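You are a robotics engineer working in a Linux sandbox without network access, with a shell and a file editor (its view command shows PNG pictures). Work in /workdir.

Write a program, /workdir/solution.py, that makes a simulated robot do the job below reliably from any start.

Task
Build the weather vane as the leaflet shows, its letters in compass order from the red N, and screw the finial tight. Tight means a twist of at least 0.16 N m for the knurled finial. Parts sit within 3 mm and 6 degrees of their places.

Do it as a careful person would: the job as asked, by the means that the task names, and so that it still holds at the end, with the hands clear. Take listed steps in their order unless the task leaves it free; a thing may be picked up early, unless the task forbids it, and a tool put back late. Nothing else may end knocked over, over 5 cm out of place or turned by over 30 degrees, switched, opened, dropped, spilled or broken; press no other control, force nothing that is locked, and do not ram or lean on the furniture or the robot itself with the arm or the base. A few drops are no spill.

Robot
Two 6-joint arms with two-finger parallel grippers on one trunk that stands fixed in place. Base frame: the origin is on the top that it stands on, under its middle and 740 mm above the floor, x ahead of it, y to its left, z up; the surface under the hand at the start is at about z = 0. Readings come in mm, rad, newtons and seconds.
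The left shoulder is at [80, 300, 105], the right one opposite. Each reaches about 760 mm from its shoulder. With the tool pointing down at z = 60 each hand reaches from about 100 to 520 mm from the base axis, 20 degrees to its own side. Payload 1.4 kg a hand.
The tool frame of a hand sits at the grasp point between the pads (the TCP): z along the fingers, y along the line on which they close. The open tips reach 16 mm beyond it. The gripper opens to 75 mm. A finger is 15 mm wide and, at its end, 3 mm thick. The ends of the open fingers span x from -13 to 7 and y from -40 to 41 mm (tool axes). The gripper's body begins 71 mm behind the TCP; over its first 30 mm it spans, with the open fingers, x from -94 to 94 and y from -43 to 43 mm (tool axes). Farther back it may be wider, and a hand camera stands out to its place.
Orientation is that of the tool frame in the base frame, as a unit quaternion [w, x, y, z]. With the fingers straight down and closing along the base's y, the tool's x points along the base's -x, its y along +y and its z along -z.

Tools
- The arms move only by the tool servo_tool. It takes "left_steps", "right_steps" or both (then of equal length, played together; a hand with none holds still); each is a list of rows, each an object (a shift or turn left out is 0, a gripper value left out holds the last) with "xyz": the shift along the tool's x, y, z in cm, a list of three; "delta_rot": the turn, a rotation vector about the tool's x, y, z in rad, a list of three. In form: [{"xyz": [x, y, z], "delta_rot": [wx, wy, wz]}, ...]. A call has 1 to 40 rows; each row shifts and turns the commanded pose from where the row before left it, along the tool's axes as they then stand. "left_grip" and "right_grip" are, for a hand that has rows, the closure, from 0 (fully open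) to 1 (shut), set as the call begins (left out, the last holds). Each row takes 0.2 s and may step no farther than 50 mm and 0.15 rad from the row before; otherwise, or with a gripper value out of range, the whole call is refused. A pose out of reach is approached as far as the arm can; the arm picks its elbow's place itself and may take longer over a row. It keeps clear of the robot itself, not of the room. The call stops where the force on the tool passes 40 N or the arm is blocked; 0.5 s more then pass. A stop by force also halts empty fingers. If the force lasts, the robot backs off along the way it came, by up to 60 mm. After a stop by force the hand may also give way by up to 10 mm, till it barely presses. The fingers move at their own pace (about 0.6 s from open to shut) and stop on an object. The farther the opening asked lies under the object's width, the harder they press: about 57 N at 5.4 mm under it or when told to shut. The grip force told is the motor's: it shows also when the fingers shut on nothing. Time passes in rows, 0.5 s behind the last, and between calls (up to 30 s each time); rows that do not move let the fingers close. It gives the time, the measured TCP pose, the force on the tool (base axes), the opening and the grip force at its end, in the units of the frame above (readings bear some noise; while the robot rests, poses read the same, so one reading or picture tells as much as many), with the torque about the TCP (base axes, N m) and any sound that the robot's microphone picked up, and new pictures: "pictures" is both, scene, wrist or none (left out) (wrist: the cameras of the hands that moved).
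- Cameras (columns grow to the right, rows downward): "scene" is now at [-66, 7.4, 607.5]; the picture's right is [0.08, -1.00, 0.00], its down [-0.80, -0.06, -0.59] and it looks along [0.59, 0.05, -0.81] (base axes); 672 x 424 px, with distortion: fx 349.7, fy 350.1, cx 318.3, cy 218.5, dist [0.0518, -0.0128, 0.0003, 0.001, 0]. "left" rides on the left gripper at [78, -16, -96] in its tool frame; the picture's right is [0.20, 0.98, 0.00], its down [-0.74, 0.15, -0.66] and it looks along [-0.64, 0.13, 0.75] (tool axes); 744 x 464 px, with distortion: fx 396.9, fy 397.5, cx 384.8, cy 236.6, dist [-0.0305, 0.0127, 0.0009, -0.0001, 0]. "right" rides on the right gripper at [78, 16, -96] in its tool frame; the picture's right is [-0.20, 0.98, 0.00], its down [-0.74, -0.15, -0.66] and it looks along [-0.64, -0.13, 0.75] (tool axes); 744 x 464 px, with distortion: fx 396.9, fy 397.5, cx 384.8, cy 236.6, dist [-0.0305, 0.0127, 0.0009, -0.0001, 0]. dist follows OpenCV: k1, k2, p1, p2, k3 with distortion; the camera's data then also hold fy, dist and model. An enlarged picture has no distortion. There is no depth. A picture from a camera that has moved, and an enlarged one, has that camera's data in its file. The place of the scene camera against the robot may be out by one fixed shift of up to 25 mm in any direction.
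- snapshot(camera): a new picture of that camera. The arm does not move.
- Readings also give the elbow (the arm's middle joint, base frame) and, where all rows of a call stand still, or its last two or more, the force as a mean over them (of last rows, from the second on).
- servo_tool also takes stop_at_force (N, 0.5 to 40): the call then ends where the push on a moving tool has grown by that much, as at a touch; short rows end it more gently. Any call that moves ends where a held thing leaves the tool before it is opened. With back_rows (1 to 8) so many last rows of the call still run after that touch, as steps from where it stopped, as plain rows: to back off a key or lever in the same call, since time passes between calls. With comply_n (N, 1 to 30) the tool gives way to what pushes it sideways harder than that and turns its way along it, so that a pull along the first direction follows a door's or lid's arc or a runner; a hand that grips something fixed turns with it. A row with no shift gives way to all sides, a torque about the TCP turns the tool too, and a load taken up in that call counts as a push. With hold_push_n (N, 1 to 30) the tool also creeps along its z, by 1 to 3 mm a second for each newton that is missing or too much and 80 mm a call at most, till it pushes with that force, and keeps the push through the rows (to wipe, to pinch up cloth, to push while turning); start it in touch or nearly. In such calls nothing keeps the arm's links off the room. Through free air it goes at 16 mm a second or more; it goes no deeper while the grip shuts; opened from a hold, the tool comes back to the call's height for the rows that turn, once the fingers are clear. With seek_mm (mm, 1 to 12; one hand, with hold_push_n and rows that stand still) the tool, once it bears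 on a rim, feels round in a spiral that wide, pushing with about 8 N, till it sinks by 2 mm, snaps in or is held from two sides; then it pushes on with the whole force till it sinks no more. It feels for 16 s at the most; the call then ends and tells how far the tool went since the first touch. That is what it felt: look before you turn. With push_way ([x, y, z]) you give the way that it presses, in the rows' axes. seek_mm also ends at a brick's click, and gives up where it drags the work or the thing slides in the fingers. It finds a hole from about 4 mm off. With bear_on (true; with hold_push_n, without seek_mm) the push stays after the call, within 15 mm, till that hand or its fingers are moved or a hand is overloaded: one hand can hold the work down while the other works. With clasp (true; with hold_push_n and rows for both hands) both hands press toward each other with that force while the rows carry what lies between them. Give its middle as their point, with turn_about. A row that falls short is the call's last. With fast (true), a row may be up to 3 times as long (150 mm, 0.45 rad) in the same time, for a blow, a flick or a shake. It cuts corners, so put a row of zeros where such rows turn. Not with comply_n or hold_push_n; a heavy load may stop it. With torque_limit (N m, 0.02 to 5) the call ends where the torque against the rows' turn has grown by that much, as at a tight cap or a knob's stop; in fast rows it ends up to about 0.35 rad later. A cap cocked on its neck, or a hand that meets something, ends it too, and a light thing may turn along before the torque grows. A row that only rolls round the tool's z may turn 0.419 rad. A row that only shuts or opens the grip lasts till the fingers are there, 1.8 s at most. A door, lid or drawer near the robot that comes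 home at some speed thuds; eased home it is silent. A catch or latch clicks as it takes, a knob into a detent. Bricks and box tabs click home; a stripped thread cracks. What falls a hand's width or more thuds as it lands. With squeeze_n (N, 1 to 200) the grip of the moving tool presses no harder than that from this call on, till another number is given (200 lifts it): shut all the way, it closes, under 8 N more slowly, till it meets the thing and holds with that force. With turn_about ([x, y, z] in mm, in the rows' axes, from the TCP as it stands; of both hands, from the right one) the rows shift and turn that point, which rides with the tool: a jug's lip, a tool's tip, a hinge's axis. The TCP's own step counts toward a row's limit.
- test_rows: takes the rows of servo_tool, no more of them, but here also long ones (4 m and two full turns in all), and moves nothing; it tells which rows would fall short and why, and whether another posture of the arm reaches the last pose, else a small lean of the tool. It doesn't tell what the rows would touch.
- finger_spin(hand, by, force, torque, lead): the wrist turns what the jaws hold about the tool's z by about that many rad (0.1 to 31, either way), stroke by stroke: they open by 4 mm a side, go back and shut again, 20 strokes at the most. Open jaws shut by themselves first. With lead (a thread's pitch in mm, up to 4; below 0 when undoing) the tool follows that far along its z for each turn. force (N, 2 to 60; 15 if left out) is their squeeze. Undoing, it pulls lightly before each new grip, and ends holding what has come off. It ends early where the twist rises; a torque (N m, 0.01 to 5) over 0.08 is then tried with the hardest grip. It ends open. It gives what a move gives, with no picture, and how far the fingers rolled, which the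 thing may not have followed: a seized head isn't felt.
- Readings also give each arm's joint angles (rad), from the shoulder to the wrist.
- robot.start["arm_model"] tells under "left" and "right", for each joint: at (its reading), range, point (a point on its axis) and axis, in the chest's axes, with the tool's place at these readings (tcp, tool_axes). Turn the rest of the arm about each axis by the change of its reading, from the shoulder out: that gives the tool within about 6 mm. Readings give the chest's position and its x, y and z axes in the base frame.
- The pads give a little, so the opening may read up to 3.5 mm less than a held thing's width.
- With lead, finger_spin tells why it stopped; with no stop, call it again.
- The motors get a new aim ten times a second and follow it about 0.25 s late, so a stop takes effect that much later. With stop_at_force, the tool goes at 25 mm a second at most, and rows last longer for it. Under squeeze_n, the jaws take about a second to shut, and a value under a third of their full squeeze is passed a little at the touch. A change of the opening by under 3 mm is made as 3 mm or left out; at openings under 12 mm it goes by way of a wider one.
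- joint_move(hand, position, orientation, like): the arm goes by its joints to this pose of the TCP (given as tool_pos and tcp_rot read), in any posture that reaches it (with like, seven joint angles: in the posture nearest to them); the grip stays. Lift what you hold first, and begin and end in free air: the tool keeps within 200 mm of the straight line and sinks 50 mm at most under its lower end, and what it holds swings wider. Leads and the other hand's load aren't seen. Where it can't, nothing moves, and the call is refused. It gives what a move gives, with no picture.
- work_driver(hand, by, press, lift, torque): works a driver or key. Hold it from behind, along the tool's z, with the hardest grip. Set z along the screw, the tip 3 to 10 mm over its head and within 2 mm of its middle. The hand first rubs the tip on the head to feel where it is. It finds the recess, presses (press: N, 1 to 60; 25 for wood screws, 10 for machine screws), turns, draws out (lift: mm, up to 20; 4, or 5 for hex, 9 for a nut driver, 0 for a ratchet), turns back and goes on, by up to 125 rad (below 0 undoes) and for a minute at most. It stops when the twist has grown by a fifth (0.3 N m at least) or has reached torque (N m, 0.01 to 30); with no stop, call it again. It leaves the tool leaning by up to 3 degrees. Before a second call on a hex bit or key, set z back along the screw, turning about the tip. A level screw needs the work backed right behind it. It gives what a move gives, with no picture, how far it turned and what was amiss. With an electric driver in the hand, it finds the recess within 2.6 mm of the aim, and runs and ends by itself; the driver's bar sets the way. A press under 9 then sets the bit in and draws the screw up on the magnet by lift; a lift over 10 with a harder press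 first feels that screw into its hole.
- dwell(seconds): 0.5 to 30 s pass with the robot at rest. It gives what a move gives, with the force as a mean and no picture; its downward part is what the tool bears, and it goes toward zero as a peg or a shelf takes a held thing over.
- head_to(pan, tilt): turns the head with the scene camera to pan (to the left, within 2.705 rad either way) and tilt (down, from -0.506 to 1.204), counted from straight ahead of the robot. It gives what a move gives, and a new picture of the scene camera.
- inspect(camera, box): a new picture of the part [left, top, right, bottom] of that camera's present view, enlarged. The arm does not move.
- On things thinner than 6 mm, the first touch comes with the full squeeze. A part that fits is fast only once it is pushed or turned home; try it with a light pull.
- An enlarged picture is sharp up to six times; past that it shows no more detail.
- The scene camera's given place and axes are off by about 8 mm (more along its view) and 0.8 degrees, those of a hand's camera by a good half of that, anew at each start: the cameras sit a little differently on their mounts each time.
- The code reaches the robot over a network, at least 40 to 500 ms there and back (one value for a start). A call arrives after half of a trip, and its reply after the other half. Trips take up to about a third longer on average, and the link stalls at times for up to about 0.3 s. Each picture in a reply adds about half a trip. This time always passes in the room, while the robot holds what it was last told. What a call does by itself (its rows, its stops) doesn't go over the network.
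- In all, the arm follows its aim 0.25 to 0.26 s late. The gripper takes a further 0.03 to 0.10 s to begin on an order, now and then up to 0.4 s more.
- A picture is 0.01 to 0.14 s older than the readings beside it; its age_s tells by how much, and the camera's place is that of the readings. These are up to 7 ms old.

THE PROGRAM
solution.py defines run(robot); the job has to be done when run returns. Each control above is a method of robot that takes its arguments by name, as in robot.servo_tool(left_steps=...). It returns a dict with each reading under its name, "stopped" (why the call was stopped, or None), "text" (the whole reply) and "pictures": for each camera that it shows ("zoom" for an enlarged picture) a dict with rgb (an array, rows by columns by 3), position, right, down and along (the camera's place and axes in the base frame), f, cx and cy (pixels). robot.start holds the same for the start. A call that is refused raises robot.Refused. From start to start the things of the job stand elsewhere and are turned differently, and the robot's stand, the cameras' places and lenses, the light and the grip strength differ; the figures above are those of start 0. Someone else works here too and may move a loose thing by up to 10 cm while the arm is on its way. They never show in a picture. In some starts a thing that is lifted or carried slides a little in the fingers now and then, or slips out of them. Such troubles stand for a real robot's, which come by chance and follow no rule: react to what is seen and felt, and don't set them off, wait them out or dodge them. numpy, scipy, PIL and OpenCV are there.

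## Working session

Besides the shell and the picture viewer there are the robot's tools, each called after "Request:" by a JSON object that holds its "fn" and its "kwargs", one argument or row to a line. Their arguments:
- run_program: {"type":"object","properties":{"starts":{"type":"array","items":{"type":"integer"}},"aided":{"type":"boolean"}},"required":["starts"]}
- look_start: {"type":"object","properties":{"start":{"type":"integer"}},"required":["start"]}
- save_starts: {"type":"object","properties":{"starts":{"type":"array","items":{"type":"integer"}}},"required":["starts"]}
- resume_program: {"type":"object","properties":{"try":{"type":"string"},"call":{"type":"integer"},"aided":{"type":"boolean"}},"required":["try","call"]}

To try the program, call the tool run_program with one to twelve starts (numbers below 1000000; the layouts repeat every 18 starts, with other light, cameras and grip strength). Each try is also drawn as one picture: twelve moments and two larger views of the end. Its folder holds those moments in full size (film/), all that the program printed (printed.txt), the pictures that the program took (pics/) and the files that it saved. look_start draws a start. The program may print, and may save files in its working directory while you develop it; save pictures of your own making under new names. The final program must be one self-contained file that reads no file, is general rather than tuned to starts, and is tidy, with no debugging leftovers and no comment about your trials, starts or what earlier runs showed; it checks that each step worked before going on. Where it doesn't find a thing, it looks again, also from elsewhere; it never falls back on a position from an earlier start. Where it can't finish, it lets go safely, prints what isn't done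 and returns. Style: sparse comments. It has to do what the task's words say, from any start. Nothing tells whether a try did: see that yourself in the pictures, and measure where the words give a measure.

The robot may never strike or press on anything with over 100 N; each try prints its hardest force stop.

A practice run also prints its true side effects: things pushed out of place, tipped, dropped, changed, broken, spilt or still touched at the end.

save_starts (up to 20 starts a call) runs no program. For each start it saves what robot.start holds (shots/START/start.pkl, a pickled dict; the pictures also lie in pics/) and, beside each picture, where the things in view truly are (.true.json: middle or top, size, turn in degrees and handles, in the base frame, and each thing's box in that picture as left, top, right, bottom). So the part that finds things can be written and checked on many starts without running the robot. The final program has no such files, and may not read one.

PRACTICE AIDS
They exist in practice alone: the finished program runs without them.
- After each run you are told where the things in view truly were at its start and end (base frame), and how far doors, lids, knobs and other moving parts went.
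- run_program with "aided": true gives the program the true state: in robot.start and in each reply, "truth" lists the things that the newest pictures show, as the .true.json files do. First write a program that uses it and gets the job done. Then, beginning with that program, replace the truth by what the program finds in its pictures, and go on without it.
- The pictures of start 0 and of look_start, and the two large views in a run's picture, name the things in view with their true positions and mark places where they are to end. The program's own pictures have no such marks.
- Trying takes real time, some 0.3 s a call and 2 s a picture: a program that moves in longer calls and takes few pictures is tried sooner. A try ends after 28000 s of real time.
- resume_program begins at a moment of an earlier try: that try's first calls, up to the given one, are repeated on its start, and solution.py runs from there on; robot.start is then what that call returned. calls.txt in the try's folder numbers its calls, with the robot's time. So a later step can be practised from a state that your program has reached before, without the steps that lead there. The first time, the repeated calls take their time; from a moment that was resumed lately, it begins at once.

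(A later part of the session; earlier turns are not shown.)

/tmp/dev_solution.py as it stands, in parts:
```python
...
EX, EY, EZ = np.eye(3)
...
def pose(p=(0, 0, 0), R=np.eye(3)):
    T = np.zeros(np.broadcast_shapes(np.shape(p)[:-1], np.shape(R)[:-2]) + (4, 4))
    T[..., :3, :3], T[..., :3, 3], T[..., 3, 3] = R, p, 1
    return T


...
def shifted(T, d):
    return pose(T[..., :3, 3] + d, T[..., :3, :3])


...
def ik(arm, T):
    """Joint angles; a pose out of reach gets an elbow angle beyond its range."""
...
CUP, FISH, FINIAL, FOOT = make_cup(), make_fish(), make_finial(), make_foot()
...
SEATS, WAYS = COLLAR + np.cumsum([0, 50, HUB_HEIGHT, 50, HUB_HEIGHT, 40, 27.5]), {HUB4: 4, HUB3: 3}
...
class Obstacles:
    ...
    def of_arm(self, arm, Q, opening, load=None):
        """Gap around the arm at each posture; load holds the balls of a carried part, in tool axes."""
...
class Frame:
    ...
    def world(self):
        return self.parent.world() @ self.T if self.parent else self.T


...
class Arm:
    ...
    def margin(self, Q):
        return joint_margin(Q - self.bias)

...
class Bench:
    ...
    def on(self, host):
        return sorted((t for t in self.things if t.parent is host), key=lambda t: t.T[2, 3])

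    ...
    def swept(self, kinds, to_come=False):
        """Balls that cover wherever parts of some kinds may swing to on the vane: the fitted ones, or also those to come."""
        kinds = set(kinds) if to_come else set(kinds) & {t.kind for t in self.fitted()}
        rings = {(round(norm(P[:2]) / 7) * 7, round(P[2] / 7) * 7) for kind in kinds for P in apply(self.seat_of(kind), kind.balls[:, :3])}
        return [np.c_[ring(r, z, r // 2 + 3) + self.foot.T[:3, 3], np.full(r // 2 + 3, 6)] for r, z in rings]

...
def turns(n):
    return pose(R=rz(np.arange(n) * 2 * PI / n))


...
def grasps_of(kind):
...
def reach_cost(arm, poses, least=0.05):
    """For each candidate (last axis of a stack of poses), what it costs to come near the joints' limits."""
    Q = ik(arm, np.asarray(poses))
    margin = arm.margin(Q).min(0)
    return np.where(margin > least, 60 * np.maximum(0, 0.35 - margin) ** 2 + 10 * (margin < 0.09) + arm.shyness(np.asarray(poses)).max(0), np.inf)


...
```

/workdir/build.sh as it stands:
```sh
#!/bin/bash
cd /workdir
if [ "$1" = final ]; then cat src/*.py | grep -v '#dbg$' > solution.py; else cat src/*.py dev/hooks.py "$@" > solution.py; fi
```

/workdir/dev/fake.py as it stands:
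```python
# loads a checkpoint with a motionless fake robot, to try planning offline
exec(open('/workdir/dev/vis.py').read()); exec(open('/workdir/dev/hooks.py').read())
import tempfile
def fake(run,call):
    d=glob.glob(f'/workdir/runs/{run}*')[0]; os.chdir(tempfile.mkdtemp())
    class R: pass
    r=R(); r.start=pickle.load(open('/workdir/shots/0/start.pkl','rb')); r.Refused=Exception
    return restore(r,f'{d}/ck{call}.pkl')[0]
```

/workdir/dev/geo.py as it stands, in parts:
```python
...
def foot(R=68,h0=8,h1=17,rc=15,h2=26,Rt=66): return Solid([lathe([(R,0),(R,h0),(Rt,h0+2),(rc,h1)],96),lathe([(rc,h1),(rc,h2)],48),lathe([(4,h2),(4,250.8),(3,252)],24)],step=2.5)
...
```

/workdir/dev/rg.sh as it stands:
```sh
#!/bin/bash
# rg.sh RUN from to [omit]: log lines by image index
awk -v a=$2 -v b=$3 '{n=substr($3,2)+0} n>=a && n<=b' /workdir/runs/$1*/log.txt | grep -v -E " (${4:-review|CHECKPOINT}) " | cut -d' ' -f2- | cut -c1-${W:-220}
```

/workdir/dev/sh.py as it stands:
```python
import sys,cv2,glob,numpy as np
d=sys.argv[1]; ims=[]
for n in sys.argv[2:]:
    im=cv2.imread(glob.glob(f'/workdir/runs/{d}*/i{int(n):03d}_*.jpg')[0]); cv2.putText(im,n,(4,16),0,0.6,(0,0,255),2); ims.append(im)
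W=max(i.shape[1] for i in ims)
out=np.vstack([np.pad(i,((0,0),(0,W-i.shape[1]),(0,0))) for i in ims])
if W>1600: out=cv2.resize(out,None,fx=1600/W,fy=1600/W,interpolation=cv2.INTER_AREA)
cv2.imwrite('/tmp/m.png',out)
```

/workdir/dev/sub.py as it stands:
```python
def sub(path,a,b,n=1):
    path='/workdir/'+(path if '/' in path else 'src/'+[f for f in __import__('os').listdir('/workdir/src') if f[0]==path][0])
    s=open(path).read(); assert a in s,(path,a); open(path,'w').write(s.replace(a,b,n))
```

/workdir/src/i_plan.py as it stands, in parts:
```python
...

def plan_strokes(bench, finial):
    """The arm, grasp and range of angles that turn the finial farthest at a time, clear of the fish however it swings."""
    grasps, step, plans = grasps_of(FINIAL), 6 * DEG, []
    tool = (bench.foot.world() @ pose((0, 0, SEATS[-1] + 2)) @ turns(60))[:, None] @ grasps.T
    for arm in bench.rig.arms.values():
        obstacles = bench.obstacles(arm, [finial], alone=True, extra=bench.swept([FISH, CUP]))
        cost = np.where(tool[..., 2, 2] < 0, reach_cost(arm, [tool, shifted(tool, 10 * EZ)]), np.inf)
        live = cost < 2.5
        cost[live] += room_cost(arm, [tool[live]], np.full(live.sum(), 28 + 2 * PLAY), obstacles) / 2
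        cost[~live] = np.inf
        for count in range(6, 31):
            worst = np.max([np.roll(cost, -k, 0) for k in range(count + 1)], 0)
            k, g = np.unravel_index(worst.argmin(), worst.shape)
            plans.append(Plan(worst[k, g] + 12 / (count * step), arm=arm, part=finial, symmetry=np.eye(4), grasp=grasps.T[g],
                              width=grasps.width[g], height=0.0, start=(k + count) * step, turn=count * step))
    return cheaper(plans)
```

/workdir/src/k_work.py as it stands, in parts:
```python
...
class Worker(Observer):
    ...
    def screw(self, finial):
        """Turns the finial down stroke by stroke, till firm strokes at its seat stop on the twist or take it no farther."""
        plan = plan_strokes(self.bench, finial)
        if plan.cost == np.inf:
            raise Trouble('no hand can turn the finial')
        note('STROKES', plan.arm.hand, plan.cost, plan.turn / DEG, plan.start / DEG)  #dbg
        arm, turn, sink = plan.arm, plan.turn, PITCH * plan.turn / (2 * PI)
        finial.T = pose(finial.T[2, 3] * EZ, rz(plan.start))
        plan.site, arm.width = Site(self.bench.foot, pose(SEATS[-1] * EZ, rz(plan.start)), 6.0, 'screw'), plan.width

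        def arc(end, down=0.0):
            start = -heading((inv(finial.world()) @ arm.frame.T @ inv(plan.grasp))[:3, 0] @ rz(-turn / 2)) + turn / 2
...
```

```bash
cd /workdir; cat > /tmp/t.py <<'E'
exec(open('/workdir/dev/fake.py').read())
w=fake('045_start87',1533)
bench=w.bench; finial=bench.on(bench.foot)[-1]
grasps=grasps_of(FINIAL); print(len(grasps.T))
lean=np.degrees(np.arccos(-grasps.T[:,2,2])); print(np.round(lean), np.round(grasps.T[:,2,0],2))
tool = (bench.foot.world() @ pose((0, 0, SEATS[-1] + 2)) @ turns(60))[:, None] @ grasps.T
np.set_printoptions(linewidth=220,precision=2,suppress=True)
for arm in bench.rig.arms.values():
    print(arm.hand,np.degrees(arm.bias),arm.base,len(arm.mishaps))
    obstacles = bench.obstacles(arm, [finial], alone=True, extra=bench.swept([FISH, CUP]))
    m=arm.margin(ik(arm,np.array([tool,shifted(tool,10*EZ)]))).min(0)
    cost = np.where(tool[..., 2, 2] < 0, reach_cost(arm, [tool, shifted(tool, 10 * EZ)]), np.inf)
    for g in range(len(lean)):
        live=m[:,g]>0.05
        if live.any():
            gap=obstacles.of_arm(arm,ik(arm,tool[live,g]),39.)
            print(g,round(lean[g]),round(grasps.T[g,2,0],2),'n',live.sum(),(m[:,g]>0.12).sum(),(m[:,g]>0.146).sum(),'mmax',m[:,g].max().round(2),'gap',gap.max().round(1),np.median(gap).round(1))
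E
python3 /tmp/t.py
```

```text
144
[  0.   0.   5.   5.  10.  10.  15.  15.  20.  20.  25.  25.  30.  30.  35.  35.  40.  40.  45.  45.  50.  50.  55.  55.  60.  60.  65.  65.  70.  70.  75.  75.  80.  80.  85.  85.  90.  90.  95.
  95. 100. 100. 105. 105. 110. 110. 115. 115. 120. 120. 125. 125. 130. 130. 135. 135. 140. 140. 145. 145. 150. 150. 155. 155. 160. 160. 165. 165. 170. 170. 175. 175. 180. 180. 175. 175. 170. 170.
 165. 165. 160. 160. 155. 155. 150. 150. 145. 145. 140. 140. 135. 135. 130. 130. 125. 125. 120. 120. 115. 115. 110. 110. 105. 105. 100. 100.  95.  95.  90.  90.  85.  85.  80.  80.  75.  75.  70.
  70.  65.  65.  60.  60.  55.  55.  50.  50.  45.  45.  40.  40.  35.  35.  30.  30.  25.  25.  20.  20.  15.  15.  10.  10.   5.   5.] [-0.    0.    0.09 -0.09  0.17 -0.17  0.26 -0.26  0.34 -0.34  0.42 -0.42  0.5  -0.5   0.57 -0.57  0.64 -0.64  0.71 -0.71  0.77 -0.77  0.82 -0.82  0.87 -0.87  0.91 -0.91  0.94 -0.94  0.97 -0.97  0.98
 -0.98  1.   -1.    1.   -1.    1.   -1.    0.98 -0.98  0.97 -0.97  0.94 -0.94  0.91 -0.91  0.87 -0.87  0.82 -0.82  0.77 -0.77  0.71 -0.71  0.64 -0.64  0.57 -0.57  0.5  -0.5   0.42 -0.42  0.34 -0.34
  0.26 -0.26  0.17 -0.17  0.09 -0.09  0.   -0.   -0.09  0.09 -0.17  0.17 -0.26  0.26 -0.34  0.34 -0.42  0.42 -0.5   0.5  -0.57  0.57 -0.64  0.64 -0.71  0.71 -0.77  0.77 -0.82  0.82 -0.87  0.87 -0.91
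  0.91 -0.94  0.94 -0.97  0.97 -0.98  0.98 -1.    1.   -1.    1.   -1.    1.   -0.98  0.98 -0.97  0.97 -0.94  0.94 -0.91  0.91 -0.87  0.87 -0.82  0.82 -0.77  0.77 -0.71  0.71 -0.64  0.64 -0.57  0.57
 -0.5   0.5  -0.42  0.42 -0.34  0.34 -0.26  0.26 -0.17  0.17 -0.09  0.09]
left [-0.07  0.58 -0.06 -3.43 -0.93 -1.06] [ 45.73 302.39   6.14] 0
27 65 -0.91 n 4 3 2 mmax 0.17 gap -0.3 -1.3
29 70 -0.94 n 10 10 9 mmax 0.48 gap -4.0 -4.0
31 75 -0.97 n 13 12 12 mmax 0.68 gap -4.0 -4.5
33 80 -0.98 n 16 15 15 mmax 0.83 gap -6.5 -10.5
35 85 -1.0 n 18 17 17 mmax 0.95 gap -10.5 -12.5
37 90 -1.0 n 18 18 18 mmax 1.05 gap -13.0 -14.5
39 95 -1.0 n 19 18 18 mmax 1.0 gap -12.5 -14.5
41 100 -0.98 n 20 18 18 mmax 0.83 gap -16.5 -16.5
43 105 -0.97 n 20 19 18 mmax 0.67 gap -22.5 -22.5
45 110 -0.94 n 20 20 20 mmax 0.51 gap -22.5 -22.6
47 115 -0.91 n 20 20 20 mmax 0.37 gap -29.4 -30.9
49 120 -0.87 n 20 18 15 mmax 0.23 gap -32.7 -36.4
51 125 -0.82 n 12 0 0 mmax 0.11 gap -36.4 -38.2
94 125 -0.82 n 12 0 0 mmax 0.11 gap -36.4 -38.2
96 120 -0.87 n 20 18 15 mmax 0.23 gap -32.7 -36.4
98 115 -0.91 n 20 20 20 mmax 0.37 gap -29.4 -30.9
100 110 -0.94 n 20 20 20 mmax 0.51 gap -22.5 -22.6
102 105 -0.97 n 20 19 18 mmax 0.67 gap -22.5 -22.5
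104 100 -0.98 n 20 18 18 mmax 0.83 gap -16.5 -16.5
106 95 -1.0 n 19 18 18 mmax 1.0 gap -12.5 -14.5
108 90 -1.0 n 18 18 18 mmax 1.05 gap -13.0 -14.5
110 85 -1.0 n 18 17 17 mmax 0.95 gap -10.5 -12.5
112 80 -0.98 n 16 15 15 mmax 0.83 gap -6.5 -10.5
114 75 -0.97 n 13 12 12 mmax 0.68 gap -4.0 -4.5
116 70 -0.94 n 10 10 9 mmax 0.48 gap -4.0 -4.0
118 65 -0.91 n 4 3 2 mmax 0.17 gap -0.3 -1.3
right [ 0.45  0.73  0.1  -1.15  1.86 -2.33] [  56.73 -298.87    5.11] 2
21 50 -0.77 n 8 8 8 mmax 0.34 gap 7.6 7.5
23 55 -0.82 n 12 12 12 mmax 0.6 gap 3.2 3.2
25 60 -0.87 n 16 15 14 mmax 0.79 gap 1.9 1.7
27 65 -0.91 n 18 18 17 mmax 0.96 gap -1.0 -1.3
28 70 0.94 n 2 1 0 mmax 0.14 gap -28.5 -28.5
29 70 -0.94 n 18 18 18 mmax 1.1 gap -3.6 -4.0
30 75 0.97 n 1 0 0 mmax 0.05 gap -34.0 -34.0
31 75 -0.97 n 20 19 19 mmax 1.13 gap -4.0 -4.5
33 80 -0.98 n 19 18 17 mmax 1.11 gap -10.5 -10.5
35 85 -1.0 n 18 17 17 mmax 1.1 gap -10.5 -12.5
37 90 -1.0 n 18 17 16 mmax 1.02 gap -12.5 -13.0
39 95 -1.0 n 18 17 16 mmax 0.84 gap -12.5 -14.5
41 100 -0.98 n 19 17 17 mmax 0.66 gap -16.5 -16.5
43 105 -0.97 n 18 18 17 mmax 0.48 gap -22.5 -22.5
45 110 -0.94 n 16 14 12 mmax 0.31 gap -22.5 -22.6
47 115 -0.91 n 10 4 0 mmax 0.14 gap -29.4 -29.7
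98 115 -0.91 n 10 4 0 mmax 0.14 gap -29.4 -29.7
100 110 -0.94 n 16 14 12 mmax 0.31 gap -22.5 -22.6
102 105 -0.97 n 18 18 17 mmax 0.48 gap -22.5 -22.5
104 100 -0.98 n 19 17 17 mmax 0.66 gap -16.5 -16.5
106 95 -1.0 n 18 17 16 mmax 0.84 gap -12.5 -14.5
108 90 -1.0 n 18 17 16 mmax 1.02 gap -12.5 -13.0
110 85 -1.0 n 18 17 17 mmax 1.1 gap -10.5 -12.5
112 80 -0.98 n 19 18 17 mmax 1.11 gap -10.5 -10.5
114 75 -0.97 n 20 19 19 mmax 1.13 gap -4.0 -4.5
115 75 0.97 n 1 0 0 mmax 0.05 gap -34.0 -34.0
116 70 -0.94 n 18 18 18 mmax 1.1 gap -3.6 -4.0
117 70 0.94 n 2 1 0 mmax 0.14 gap -28.5 -28.5
118 65 -0.91 n 18 18 17 mmax 0.96 gap -1.0 -1.3
120 60 -0.87 n 16 15 14 mmax 0.79 gap 1.9 1.7
122 55 -0.82 n 12 12 12 mmax 0.6 gap 3.2 3.2
124 50 -0.77 n 8 8 8 mmax 0.34 gap 7.6 7.5
```

```bash
cd /workdir; sed -n 83,301p src/i_plan.py; cat >> /tmp/t.py <<'E'
print('with mishaps',plan_strokes(bench,finial).cost)
for a in bench.rig.arms.values(): a.mishaps=[]
p=plan_strokes(bench,finial); print('without',p.cost,p.arm.hand,np.degrees(p.turn))
E
python3 /tmp/t.py | tail -2
```

```text
def blind(arm, poses, obstacles, short, radius):
    """For each tool pose, whether something stands before the hand's camera, up to a share of the way short of the finger tips."""
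    lens = arm.mount.T[:3, 3]
    return obstacles.of_load(beads(lens, short * lens + 20 * EZ, 6), poses) < radius - 6


def cheapest(bound, rest):
    """Index and cost of the best candidate, given a cheap share of the cost and a function for the rest."""
    order, best = np.argsort(bound, axis=None), (None, np.inf)
    for k in range(0, np.isfinite(bound).sum(), 60):
        chunk = order[k:k + 60]
        if bound.flat[chunk[0]] + 0.2 + k / 250 >= best[1]:
            break
        cost = bound.flat[chunk] + rest(*np.unravel_index(chunk, bound.shape))
        if cost.min() < best[1]:
            best = np.unravel_index(chunk[cost.argmin()], bound.shape), cost.min()
    return best


class Site:
    """Where a part goes: its seat on a host, how far above that it begins to engage, and how it gets there."""

    def __init__(self, host, seat, entry, way):
        self.host, self.seat, self.entry, self.way = host, seat, entry, way

    def goal(self, height=0.0):
        return self.host.world() @ shifted(self.seat, height * EZ)

    def mouth(self):
        return self.goal(self.entry * (self.way != 'peg'))[:3, 3]


class Plan:
    def __init__(self, cost=np.inf, **details):
        self.cost, self.turn, self.shove = cost, 0.0, None
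        self.__dict__.update(details)


def cheaper(plans):
    return min(plans, key=lambda plan: plan.cost, default=Plan())


def pick_options(bench, part, without=(), extra=()):
    """For each arm, the grasps that can take a part from where it is, with their costs and best symmetries."""
    grasps, options = grasps_of(part.kind), []
    tool = (part.world() @ grasps.symmetries)[:, None] @ grasps.T
    for arm in bench.rig.arms.values():
        cost = np.where(tool[..., 2, 2] < 0.2, grasps.cost, np.inf)
        live = np.isfinite(cost)
        cost[live] += reach_cost(arm, [tool[live], backed(tool[live], BACK), shifted(tool[live], LIFT * EZ)])
        live = np.isfinite(cost)
        poses = [tool[live], backed(tool[live], BACK / 2), backed(tool[live], BACK), shifted(tool[live], LIFT * EZ)]
        opening = np.broadcast_to(grasps.width, cost.shape)[live] + 2 * PLAY
        obstacles = bench.obstacles(arm, [part, *without], True, extra)
        cost[live] += room_cost(arm, poses, opening, obstacles)
        live = np.isfinite(cost)
        cost[live] += 7 * blind(arm, backed(tool[live], BACK / 2), obstacles, 0.2, 0)
        live = np.isfinite(cost.min(0))
        if live.any():
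            options.append((arm, grasps.T[live], grasps.width[live], cost.min(0)[live], grasps.symmetries[cost.argmin(0)[live]]))
    return options


def pick_cost(options):
    return min([costs.min() for _, _, _, costs, _ in options], default=np.inf)


def release_heights(arm, tool, opening, site, obstacles):
    """How far above its seat each grasp has to let go of a part that slides down the mast, and what the way costs."""
    heights, costs = np.full(len(tool), np.inf), np.full(len(tool), np.inf)
    live = np.ones(len(tool), bool)
    worst = np.zeros(len(tool))
    for height in [site.entry + HOVER, *np.linspace(site.entry - 12, 0, int(site.entry / 14) + 1)]:
        T = shifted(tool[live], height * EZ)
        poses = [T, backed(T, BACK)] if height < site.entry else [T]
        worst[live] = np.maximum(worst[live], room_cost(arm, poses, opening[live], obstacles) + reach_cost(arm, poses))
        cost = worst + 0.04 * height + 0.0008 * height ** 2 + (np.inf if height > site.entry else 0)
        heights, costs = np.where(cost < costs, height, heights), np.minimum(cost, costs)
        live &= np.isfinite(worst)
    return heights, costs


def plan_transfer(bench, part, options, sites, without=()):
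    """The best of some ways to hold a part, at the best of some sites."""
    site, goals, plans = sites[0], np.array([s.goal() for s in sites]), []
    for arm, grasps, widths, costs, symmetries in options:
        obstacles = bench.obstacles(arm, [part, *without], alone=True)
        tool = goals[:, None] @ grasps
        poses = [shifted(tool, (site.entry + HOVER) * EZ)]
        if site.way == 'screw':
            poses += [(goals @ pose(site.entry * EZ, rz(-a)))[:, None] @ grasps for a in np.linspace(0, FIRST_STROKE, 4)]
        elif site.way != 'slide':
            poses += [tool, backed(tool, BACK / 2), backed(tool, BACK)]
        bound = costs + reach_cost(arm, poses)
        if site.way != 'lay':
            bound += sight_cost(arm, shifted(tool, site.entry * EZ), widths, np.array([s.mouth() for s in sites]), bench.rig.scene.world()[:3, 3])
        heights = np.zeros(bound.shape)

        def rest(s, g):
            if site.way != 'slide':
                hidden = np.any([blind(arm, T[s, g], obstacles, 0.5, 12) for T in poses[:2]], 0) if site.way == 'screw' else 0
                return room_cost(arm, [T[s, g] for T in poses], widths[g] + 2 * PLAY, obstacles) + 6 * hidden
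            heights[s, g], cost = release_heights(arm, tool[s, g], widths[g] + 2 * PLAY, site, obstacles)
            return cost

        best, cost = cheapest(bound, rest)
        if best:
            s, g = best
            plans.append(Plan(cost, arm=arm, part=part, symmetry=symmetries[g], grasp=grasps[g], width=widths[g], site=sites[s], height=heights[s, g]))
    return cheaper(plans)


def plan_with_turn(bench, part, options, sites):
    """Transfers into a socket for which its hub has first to be turned."""
    hub, turns_tried = sites[0].host, np.arange(-12, 12) * PI / 12
    start, plans = hub.T, []
    for turn in turns_tried:
        hub.T = start @ pose(R=rz(turn))
        plans.append(plan_transfer(bench, part, options, sites))
    hub.T = start
    costs = np.array([plan.cost for plan in plans])
    for plan, turn, *near in zip(plans, turns_tried, np.roll(costs, 1), np.roll(costs, -1)):
        plan.cost, plan.turn = np.mean(np.minimum(near + [plan.cost], plan.cost + 12)) + 2 + 1.2 * abs(turn), turn
    return plans


def plan_sweep(bench, hub, turn):
    """A loose hold on something that stands out from a hub, with which a hand can lead it round by turn."""
    riders, plans = bench.on(hub), []
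    swings = hub.world() @ pose(R=rz(np.linspace(0, turn, int(abs(turn) / 0.3) + 2))) @ inv(hub.world())
    for arm in bench.rig.arms.values():
        fixed = bench.obstacles(arm, riders + [hub], alone=True)
        for part in riders + [hub]:
            grasps, moving = grasps_of(part.kind), bench.obstacles(arm, [part], alone=True)
            G = (grasps.symmetries[:, None] @ grasps.T).reshape(-1, 4, 4)
            widths = np.tile(grasps.width, len(grasps.symmetries))
            tool = part.world() @ G
            lever = np.linalg.norm((tool[:, :3, 3] - hub.world()[:3, 3])[:, :2], axis=1)
            first = [tool, backed(tool, BACK / 2), backed(tool, BACK)]
            later = [S @ tool for S in swings[1:]] + [swings[-1] @ first[-1]]
            bound = np.where((abs(tool[:, 2, 1]) < 0.5) & (tool[:, 2, 2] < 0) & (widths < 15), 120 / (lever + 1) + 4 * abs(tool[:, 2, 1]), np.inf)
            live = np.isfinite(bound)
            bound[live] += reach_cost(arm, [T[live] for T in first + later])
            best, cost = cheapest(bound, lambda g: room_cost(arm, [T[g] for T in first], widths[g] + 2 * LEAD_PLAY, moving)
                                  + room_cost(arm, [T[g] for T in later], widths[g] + 2 * LEAD_PLAY, fixed))
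            if best:
                plans.append(Plan(cost, arm=arm, part=part, symmetry=np.eye(4), grasp=G[best], width=widths[best], turn=turn))
    return cheaper(plans)


def plan_put_down(bench, part, options, onward, seed, tilt=0.0):
    """The best way to lay a part on a free spot of the table, counting what the function onward says the next step costs."""
    rng, kind, plans = np.random.default_rng(seed), part.kind, []
    spots = rng.uniform((170, -380, 0), (480, 380, 0), (400, 3))
    poses = np.array([resting(kind, rz(a) @ rx(tilt) @ rz(b) @ kind.rests[rng.integers(len(kind.rests))], spot)
                      for spot, (a, b) in zip(spots, rng.uniform(0, 2 * PI, (400, 2)))])
    room = bench.obstacles(bench.rig.arms['left'], [part]).of_load(kind.balls, poses)
    poses = poses[(room > 28) & (np.linalg.norm(spots - bench.foot.T[:3, 3], axis=1) > 120 + kind.solid.radius / 2)]
    state = part.T, part.parent
    for T in poses[:90] if options else []:
        plan = plan_transfer(bench, part, options, [Site(TABLE, T, 10.0, 'lay')])
        if plan.cost < cheaper(plans).cost:
            part.T, part.parent = T, None
            plan.cost += onward()
            part.T, part.parent = state
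            plans += [plan] * int(np.isfinite(plan.cost))
        if len(plans) > 7:
            break
    return cheaper(plans)


def slid(part, contact, shift):
    """The likely pose of a part on the table after a point of it has been pushed by a shift."""
    P = part.balls()[:, :2]
    x, y = contact[:2] - P.mean(0)
    return shifted(turning(rz((x * shift[1] - y * shift[0]) / (P.var(0).sum() + x * x + y * y + 50)), contact) @ part.T, shift)


def plan_push(bench, part, ball, way):
    """The best pose of the nearly shut fingers from which to push a ball of a part along a way."""
    tips, plans = np.vstack([finger.points + s * PLAY * EY for s, finger in FINGERS.items()]), []
    for arm in bench.rig.arms.values():
        *angles, run_up = grid(heading(ball[:3] - BASE[arm.hand]) + vec(-0.5, 0, 0.5), vec(0, 20, 35, 45, 55) * DEG, np.arange(8) * PI / 4, (12, 20))
        R = tool_rot(*angles)
        tool = pose(ball[:3] - way * (ball[3] + run_up[:, None]) - 16 * R[..., 2], R)
        tool[:, 2, 3] += max(2.5, ball[2] - 2) - apply(tool, tips)[..., 2].min(1)
        first = [tool, backed(tool, BACK / 2), backed(tool, BACK)]
        later = [shifted(tool, way * (run_up[:, None] + SHOVE - 8) * t) for t in (0.33, 0.67, 1)]
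        before, after, opening = bench.obstacles(arm, alone=True), bench.obstacles(arm, [part], alone=True), np.full(len(R), 2 * PLAY)
        best, cost = cheapest(reach_cost(arm, first + later + [backed(later[-1], BACK)]), lambda g: (
            room_cost(arm, [T[g] for T in first], opening[g], before) + room_cost(arm, [T[g] for T in later], opening[g], after)) / 2)
        if best:
            plans.append(Plan(cost, arm=arm, part=part, symmetry=np.eye(4), grasp=inv(part.T) @ tool[best], width=0.0,
                              shove=way * (run_up[best] + SHOVE - 8), rest=slid(part, ball[:3], way * SHOVE)))
    return cheaper(plans)


def plan_shove(bench, part, onward):
    """A push that slides a part out of an awkward place, counting what the function onward says the next step costs."""
    start, balls, pushes, plans = part.T, part.balls(), [], []
    low = balls[balls[:, 2] - balls[:, 3] < 13]
    ends = {(low[:, :2] @ way[:2] - low[:, 3]).argmin() for way in ring(1, 0, 8)} if len(low) else []
    others = bench.obstacles(bench.rig.arms['left'], [part])
    for ball, way in itertools.product([low[k] for k in ends], unit(ring(1, 0, 12))):
        T = slid(part, ball[:3], way * SHOVE)
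        room, before = others.of_load(part.kind.balls, np.array([T, start]))
        if room > min(before, 5) - 1 and way @ unit(part.middle() - ball[:3]) > -0.35:
            remote = min(abs(norm(apply(T, part.solid.centre) - base) - 350) for base in BASE.values())
            pushes.append((remote / 4 - room / 5, ball, way, T))
    for rank, ball, way, T in sorted(pushes, key=lambda push: push[0]):
        plan = plan_push(bench, part, ball, way)
        if plan.cost < np.inf and len(plans) < 14:
            part.T = T
            plan.cost += min(onward(), 70 + rank)
            part.T = start
            plans.append(plan)
    return cheaper(plans)


with mishaps inf
without 13.401319294833279 right 78.00000000000001
```

```bash
cd /workdir; cp -r src bak/src14; python3 - <<'E'
exec(open('/workdir/dev/sub.py').read())
sub('i','''def plan_strokes(bench, finial):
    """The arm, grasp and range of angles that turn the finial farthest at a time, clear of the fish however it swings."""''','''def plan_strokes(bench, finial, swinging):
    """The arm, grasp and range of angles that turn the finial farthest at a time, clear of some kinds however they swing."""''')
sub('i','extra=bench.swept([FISH, CUP]))\n        cost = np.where(tool[..., 2, 2] < 0, reach_cost','extra=bench.swept(swinging))\n        cost = np.where(tool[..., 2, 2] < 0, reach_cost')
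sub('i','        live = cost < 2.5\n','        live = np.isfinite(cost)\n')
sub('i','        cost[~live] = np.inf\n        for count in range(6, 31)','        for count in range(6, 31)')
sub('k','''        plan = plan_strokes(self.bench, finial)
''','''        plan = plan_strokes(self.bench, finial, [FISH, CUP])
        if plan.cost == np.inf:
            plan = plan_strokes(self.bench, finial, [CUP])
''')
E
./build.sh; cat > /tmp/t.py <<'E'
exec(open('/workdir/dev/fake.py').read())
import time
w=fake('045_start87',1533)
bench=w.bench; finial=bench.on(bench.foot)[-1]
for xy in ((548,-86),(550,0),(580,0),(600,0),(300,0),(140,137)):
    bench.foot.T[:2,3]=xy
    for k in ([FISH,CUP],[CUP]):
        t=time.time(); p=plan_strokes(bench,finial,k)
        print(xy,len(k),round(p.cost,1),getattr(p,'arm',None) and (p.arm.hand,np.degrees(p.turn).round(),np.degrees(np.arccos(-p.grasp[2,2])).round()),round(time.time()-t,1))
E
python3 /tmp/t.py; grep -h STROKES runs/04[045]*/log.txt | cut -d' ' -f4- | tr '\n' ';'
```

```text
(548, -86) 2 16.1 ('right', np.float64(90.0), np.float64(60.0)) 0.1
(548, -86) 1 9.5 ('right', np.float64(108.0), np.float64(75.0)) 0.1
(550, 0) 2 18.0 ('right', np.float64(60.0), np.float64(60.0)) 0.1
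(550, 0) 1 8.5 ('left', np.float64(90.0), np.float64(75.0)) 0.1
(580, 0) 2 39.3 ('right', np.float64(36.0), np.float64(60.0)) 0.1
(580, 0) 1 8.7 ('right', np.float64(90.0), np.float64(75.0)) 0.1
(600, 0) 2 inf ('left', np.float64(36.0), np.float64(0.0)) 0.1
(600, 0) 1 9.8 ('right', np.float64(78.0), np.float64(75.0)) 0.1
(300, 0) 2 9.0 ('right', np.float64(96.0), np.float64(50.0)) 0.2
(300, 0) 1 7.3 ('right', np.float64(108.0), np.float64(60.0)) 0.1
(140, 137) 2 12.8 ('right', np.float64(60.0), np.float64(50.0)) 0.1
(140, 137) 1 11.0 ('right', np.float64(72.0), np.float64(60.0)) 0.1
STROKES left 9.52 84 336;STROKES left 9.17 96 348;STROKES left 8.82 96 384;STROKES left 8.99 90 366;STROKES right 9.2 90 108;STROKES left 8.81 96 360;STROKES left 9.01 90 180;STROKES right 10.3 78 240;STROKES left 9.05 102 354;STROKES right 9.04 90 264;STROKES left 9.19 90 360;STROKES left 11.2 78 336;STROKES right 11.4 72 132;STROKES left 9.59 90 366;STROKES left 9.35 96 366;STROKES left 9.11 90 336;STROKES right 12.2 102 132;STROKES right 19.5 48 102;
```

```bash
cd /workdir; W=170 dev/rg.sh 045_start87 25 49 'review|CHECKPOINT|measure' | tail -22;  echo; W=170 dev/rg.sh 045_start103 18 38 'review|CHECKPOINT|measure' | tail -16; echo; W=170 dev/rg.sh 045_start82 68 89 'review|CHECKPOINT|measure' | tail -16; echo; W=170 dev/rg.sh 045_start101 380 403 'review|CHECKPOINT|measure' | tail -16
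```

```text
c96 i27 locate right 0 0 0 [0 0]
c98 i28 plant foot (0.94) 699.2 [0.33 -0.27] -0
c101 i37 off [-1.03 -2.58 7.35] [0.12 -3.23 3.93]
c105 i38 off [1.31 -1.43 4.85] [-1.36 0.58 0.23]
c109 i39 off [0.19 -1.29 4.75] [-0.22 0.07 0.55]
c113 i40 off [-0.12 1.01 4.13] [0.42 -0.09 0.38]
c117 i41 off [0.03 0.13 3.22] [0.08 0 0.03]
c121 i42 off [0.28 -0.19 -3.87] [0.35 0.37 -0.38]
c125 i43 off [-0.7 -0.47 -10.6] [0.36 0.62 -0.07]
c129 i44 off [-0.83 -0.41 -10.6] [0.57 2.88 0.1]
c129 i44 STALL 211.4 190.5
c133 i45 off [-6.12 2.17 0.64] [0.22 3.01 -1.38]
c133 i45 STALL 222.6 205.4
c137 i46 off [-0.83 1.11 -0.32] [0.51 0.6 0.72]
c137 i46 STALL 221.7 216.6
c141 i47 off [-0.59 -0.58 -7.79] [0.49 0.45 -0.08]
c145 i48 off [-0.7 -0.6 -10.6] [0.33 1.51 0.04]
c145 i48 STALL 211.4 201
c149 i49 off [-0.72 0.37 -10.1] [0.25 0.95 0.02]
c149 i49 TROUBLE the long sleeve binds on its way down
c168 i49 plant cup rack (0.86) 1132.2 [0.1 -0.03] -0.02
c169 i49 plant letter rack (0.84) 887.5 [0.15 -0.03] -0.01

c104 i31 off [0.48 -0.69 3.86] [0.19 -0.53 -0.14]
c108 i32 off [0.12 -0.7 -6.28] [0.12 -0.17 -1.63]
c112 i33 off [-0.41 -0.52 -10.9] [0.33 0.71 0.8]
c112 i33 STALL 211.1 206.7
c116 i34 off [-0.55 0.53 -10.9] [0.13 1.06 1.18]
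c116 i34 STALL 211.1 205.1
c120 i35 off [-0.64 0.35 -10.9] [0.03 0.11 0.45]
c120 i35 STALL 211.1 205.1
c124 i36 off [-0.74 0.01 -10.8] [0.32 -0.45 0.32]
c124 i36 STALL 211.2 205.1
c128 i37 off [-0.82 -0.27 -10.8] [0.65 0.62 -0.92]
c128 i37 STALL 211.2 205.2
c132 i38 off [-0.79 0.07 -10.9] [0.19 0.45 1.21]
c132 i38 TROUBLE the long sleeve binds on its way down
c152 i38 plant cup rack (0.83) 1179.5 [0.2 -0.06] -0.05
c153 i38 plant letter rack (0.8) 1021 [0.07 -0.16] 0.08

c199 i82 off [0.06 -0.92 4.44] [0.03 -0.12 0.21]
c203 i83 off [0.06 -0.32 -7.71] [0.44 0.08 0.07]
c207 i84 off [-0.37 -0.2 -12] [0.91 0.62 -0.03]
c207 i84 STALL 160 155.3
c211 i85 off [-0.67 0.72 -11.9] [0.68 1.27 -0.08]
c211 i85 STALL 160.1 154
c215 i86 off [-0.63 0.73 -11.9] [0.3 0.54 0.05]
c215 i86 STALL 160.1 154.1
c219 i87 off [-0.63 0.66 -11.8] [1.03 1.31 0.05]
c219 i87 STALL 160.2 154.1
c223 i88 off [-0.65 0.63 -12] [0.63 0.8 0.07]
c223 i88 STALL 160 154.2
c227 i89 off [-0.62 0.64 -11.9] [0.62 1.16 -0.01]
c227 i89 TROUBLE the four-way hub binds on its way down
c246 i89 plant cup rack (0.88) 1108.1 [0.19 -0.19] -0.01
c247 i89 plant letter rack (0.88) 888.7 [0.12 0.03] 0.05

c1023 i385 off [-0.85 0.04 -38.8] [-0.24 0.27 -1.75]
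c1027 i388 off [-0.32 -3.92 -50] [-4.12 -0.45 -2.17]
c1031 i391 off [-1 1.85 -53.4] [-2.24 -0.58 0.69]
c1031 i391 STALL 24.6 12
c1035 i394 off [-1 2.29 -53.4] [-2.02 -0.62 1.5]
c1035 i394 STALL 24.6 18.6
c1039 i397 off [-0.73 2.01 -53.1] [-2.37 -0.52 1.58]
c1039 i397 STALL 24.9 18.6
c1043 i400 off [-0.48 2.15 -53.2] [-2.55 -0.17 1.64]
c1043 i400 STALL 24.8 18.9
c1047 i403 off [-0.26 2.17 -53.6] [-2.73 -0.4 1.65]
c1047 i403 TROUBLE the brass sleeve binds on its way down
c1064 i403 turn four-way hub 3.35 544.9 -147.1
c1064 i403 turn three-way hub 122.5 492.4 -47.9
c1065 i403 plant cup rack (0.87) 1190.4 [0.3 -0.02] 0.04
c1066 i403 plant letter rack (0.91) 1262.8 [0.01 -0.03] -0.06
```

```bash
cd /workdir; W=170 dev/rg.sh 045_start103 205 260 'review|CHECKPOINT|measure|turn' | tail -64
```

```text
c567 i209 pick miss [-0.4 0.2 -0.07]
c569 i209 width 4.8 [-0.46 -0.46 0.12]
c572 i211 drawn 3 -0.91 0.87 [2.45 2.2 -0.2]
c576 i212 plant letter rack (0.57 0.87) 1010.2 [2.12 2.03] -0.53
c578 i212 DELIVER peg 2.18 0
c578 i212 post right 14 1.16
c582 i212 locate left 0.73 8 7 [4.08 0.18]
c584 i213 plant foot (0.91) 525.6 [-0.12 -0.06] 0
c587 i222 off [1.42 2.86 14.7] [0.81 -2.01 0.96]
c591 i225 off [-0.13 1.19 3.38] [0.65 -0.22 0.03]
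c595 i227 off [0.42 -0.53 4.37] [-0 -0.09 -0.01]
c599 i230 off [0.2 -0.27 -6.9] [0.68 -0.04 0.31]
c603 i233 off [-0.11 0 -16.2] [0.49 0.04 0.09]
c607 i236 off [0.38 0.19 -17.5] [0.61 -0.4 0.19]
c608 i236 back (5.8 5.43 4.71 -16.7 4.15 3.28 1.7)
c612 i237 seated east letter 0.69 [0.03 -0.06 0.39] [0.32 0.06 -0.07]
c612 i237 PLAN west letter right peg 22.8 6 0 150
c618 i237 locate right 0.72 9 8 [1.6 0.22]
c620 i238 locate right 0.72 8 7 [2.14 0.35]
c625 i244 pick miss [-0.18 1.54 -0.04]
c629 i244 back (1.49 -48.9 1.07 0.23 1.66 -48.5 1.98)
c631 i244 locate right 0.57 9 5 [3.55 0.07]
c633 i246 swept 100 [-0.14 -2.59 97] 0.61
c633 i246 PLAN west letter right SHOVE 19.1 [-23.5 40.7 0] [129.6 282.2 30.8]
c636 i246 locate right 0.64 4 3 [5.89 0.39]
c638 i255 TROUBLE the west letter is not where it was
c656 i255 plant cup rack (0.83) 1179.5 [-0 -0] -0
c657 i255 plant letter rack (0.87) 1244.9 [0.02 -0.24] -0.03
c657 i256 PLAN west letter right lay 56.4 6 0 0
c661 i256 locate right 0.68 3 3 [5.79 1.26]
c666 i259 TROUBLE the west letter lies otherwise than was thought
c684 i259 plant cup rack (0.83) 1179.5 [0.01 0] -0
c685 i259 plant letter rack (0.86) 1266.7 [0 0.01] -0
c685 i260 PLAN west letter right SHOVE 49.1 [-0 -39 0] [178.6 266.1 5.57]
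c685 i260 TROUBLE the right arm finds no free way
c699 i260 plant cup rack (0.83) 1179.5 [-0 0] -0
c700 i260 plant letter rack (0.86) 1272.2 [0.01 -0] -0
```

```bash
cd /workdir; W=170 dev/rg.sh 045_start103 40 209 'review|CHECKPOINT|measure|turn|off|post|locate|STALL' | tail -64; python3 dev/sh.py 045_start103 40 213 246 255 256
```

```text
c164 i42 plant foot (0.95) 715.6 [-0.21 -0.01] 0
c216 i55 back (5.7 5.31 4.39 4.27 3.8 3.49 3.22)
c220 i56 seated long sleeve 0.87 [-0.16 -0.04 -0.4] [-0.3 -0.4 2]
c220 i56 PLAN four-way hub right slide 11.8 14.6 0 0
c239 i63 pick miss [-1.78 -0.58 -0.21]
c241 i63 width 14.3 [1.27 -0.05 0.19]
c244 i64 DELIVER slide 4.7 0
c249 i65 plant foot (0.95) 646 [-0.21 -0.05] 0
c293 i81 back (5.09 4.84 3.23 3.58 2.93 2.99 1.21)
c297 i82 seated four-way hub 0.83 [-0.31 0.87 -0.41] [-0.47 -0.39 -0.37]
c297 i82 PLAN finial left lay 16.5 28 0 0
c311 i87 pick miss [0.16 -0.2 0.29]
c313 i87 width 27.3 [0.21 0.27 -0.27]
c316 i88 DELIVER lay 6.94 0
c326 i90 back (5.61 5.3 4.43 4.44 3.84 3.67 3.1)
c329 i91 PLAN north letter left peg 2.65 6 0 0
c347 i97 pick miss [-0.06 0.35 0.53]
c349 i97 width 5.1 [0.49 0.29 1.63]
c352 i99 drawn 3 -2.72 0.83 [2.9 2.04 -2.82]
c356 i100 plant letter rack (0.8) 1018 [0.61 0.65] 0.58
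c356 i100 DELIVER peg 0.56 0
c361 i101 plant foot (0.95) 544.7 [0.05 -0] 0
c385 i109 back (3.16 2.82 2.36 2.7 1.52 1.39 1.52)
c389 i110 seated north letter 0.81 [0.03 -0.2 -0.19] [0.44 -0.53 0.04]
c389 i110 PLAN south letter left peg 7.75 6 0 60
c401 i115 pick miss [-1.61 0.16 -0.81]
c404 i115 back (-0.18 0.25 0.44 -1.34 0.52 -0.39 -0.23)
c408 i117 swept 60 [2.32 0.34 57.6] 0.73
c408 i117 PLAN south letter left peg 4.28 6 0 0
c430 i132 pick miss [0.67 0.01 0.5]
c432 i132 width 4.8 [0.19 -0.56 -0.05]
c436 i134 drawn 3 -2.8 0.85 [1.54 1.88 -2.9]
c440 i135 plant letter rack (0.81) 1068.2 [-0.88 0.71] 0.33
c442 i135 DELIVER peg 1.04 0
c447 i136 plant foot (0.94) 532.1 [0.06 -0.02] -0
c467 i156 back (5.81 5.28 4.87 3.93 4.17 2.99 -0.12)
c471 i157 seated south letter 0.68 [-0.08 0.39 0.15] [1.2 -0.01 0.19]
c471 i157 PLAN west letter left peg 11.5 6 0 0
c487 i170 pick miss [-0.05 0.52 -0.17]
c489 i170 width 5.5 [-0.07 -1.1 -0.56]
c493 i172 drawn 3 -3.04 0.83 [5.45 4.91 -2.57]
c497 i173 plant letter rack (0.42 0.84) 930.9 [2.95 3.92] 0.6
c499 i173 DELIVER lay 6.82 0
c507 i176 back (5.8 5.41 4.71 3.66 3.53 3.12 1.17)
c510 i177 PLAN east letter left peg 13.4 6 0 -105
c522 i182 pick miss [0.14 -0.48 -1.53]
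c525 i182 back (5 5.19 4.65 3.57 4 4 3.6)
c529 i184 swept -70 [0.04 -0.04 -64.3] 0.74
c529 i184 PLAN east letter left peg 11.9 6 0 -60
c544 i192 pick miss [-2.2 -0.63 -1.08]
c547 i192 back (2.76 2.24 2.27 1.12 1.59 1 1.45)
c551 i194 swept -60 [0.05 -0.43 -58.4] 0.74
c551 i194 PLAN east letter left peg 8.01 6 0 0
c567 i209 pick miss [-0.4 0.2 -0.07]
c569 i209 width 4.8 [-0.46 -0.46 0.12]
```

View /tmp/m.png

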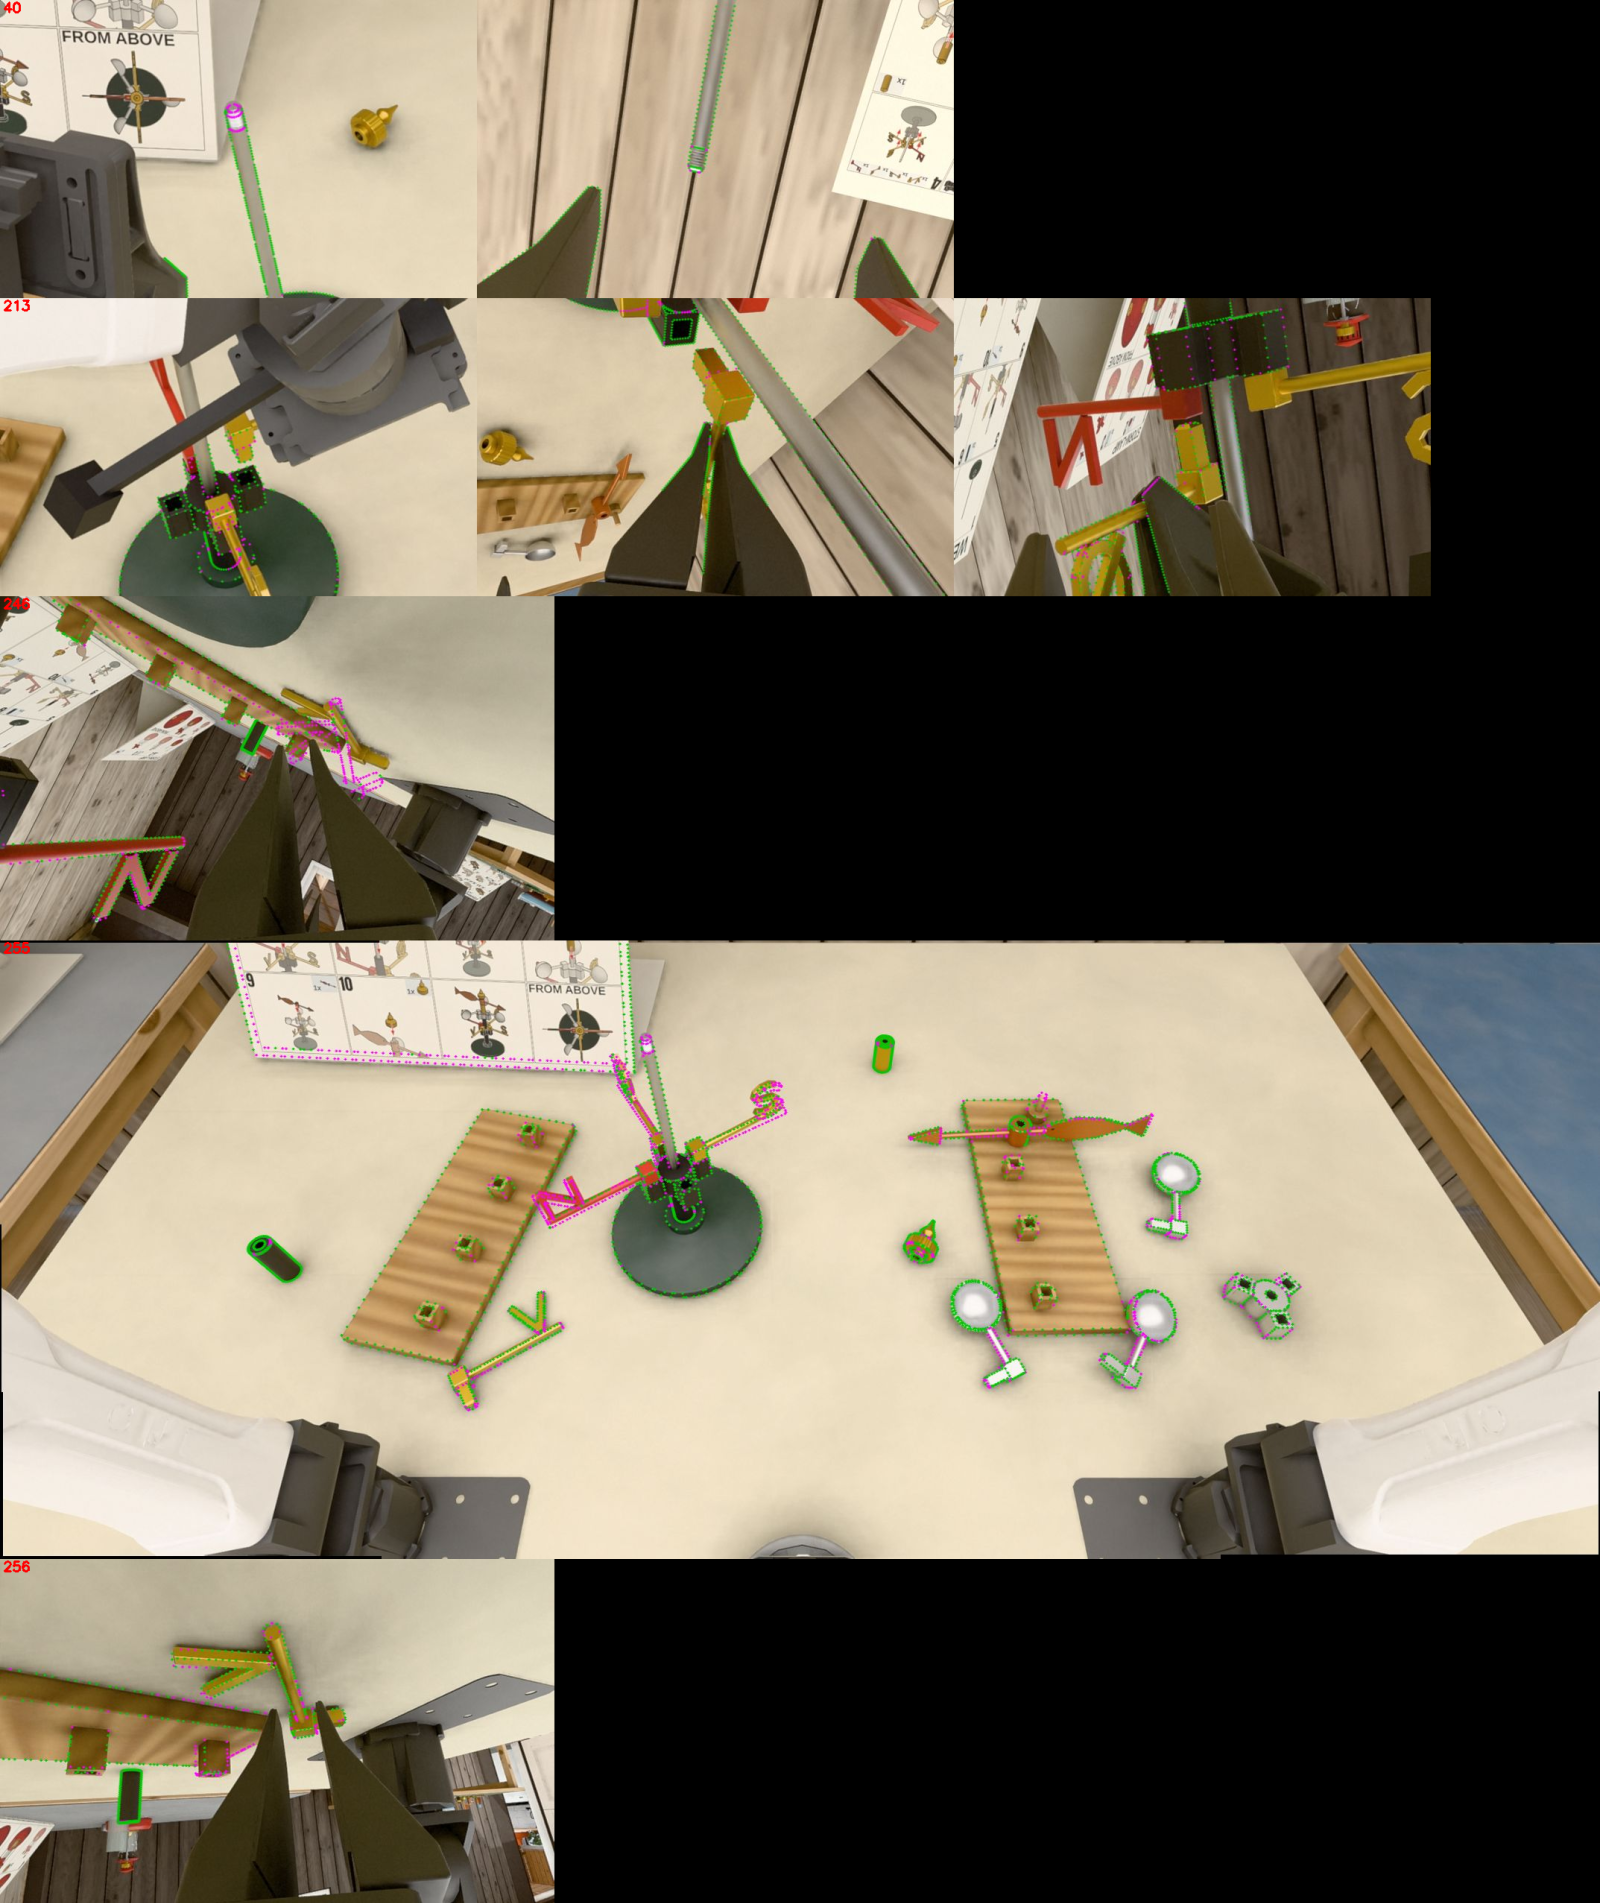

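```bash
cd /workdir; W=220 dev/rg.sh 045_start103 172 178 'review|CHECKPOINT|turn' ; grep -n "SHOVE" -B3 -A3 dev/hooks.py src/*.py | grep dbg; python3 dev/sh.py 045_start103 173 174 175 176 177
```

```text
c493 i172 drawn 3 -3.04 0.83 [5.45 4.91 -2.57]
c496 i172 measure ((west l (0.75/147 0.82/122))) ([-0.26 -0.23 -0.54 0.56] [0.22 0.76 -0.93 7.22])
c497 i173 plant letter rack (0.42 0.84) 930.9 [2.95 3.92] 0.6
c499 i173 DELIVER lay 6.82 0
c501 i173 locate left 0.71 10 6 [3.05 0.73]
c503 i174 locate left 0.69 9 4 [1.74 0.49]
c505 i175 measure ((west l (0.82/366 0.79/123))) ([-0.54 0.32 -0.9 0.68] [-0.31 0.02 -0.51 0.57])
c507 i176 back (5.8 5.41 4.71 3.66 3.53 3.12 1.17)
c510 i176 measure ((west l (0.35/473 0.30/318))) ([-3.43 -3.1 5.75 0.63] [-2.83 1.74 -4.48 2.2])
c510 i177 PLAN east letter left peg 13.4 6 0 -105
c515 i177 locate left 0.66 10 8 [1.36 1.44]
c517 i178 locate left 0.7 11 9 [2.14 1.28]
src/l_build.py:164:        note('PLAN', plan.part.kind.name, plan.arm.hand, *((plan.site.way, plan.cost, plan.width, plan.height, plan.turn / DEG) if plan.shove is None else ('SHOVE', plan.cost, plan.shove, plan.rest[:3, 3])))  #dbg
```

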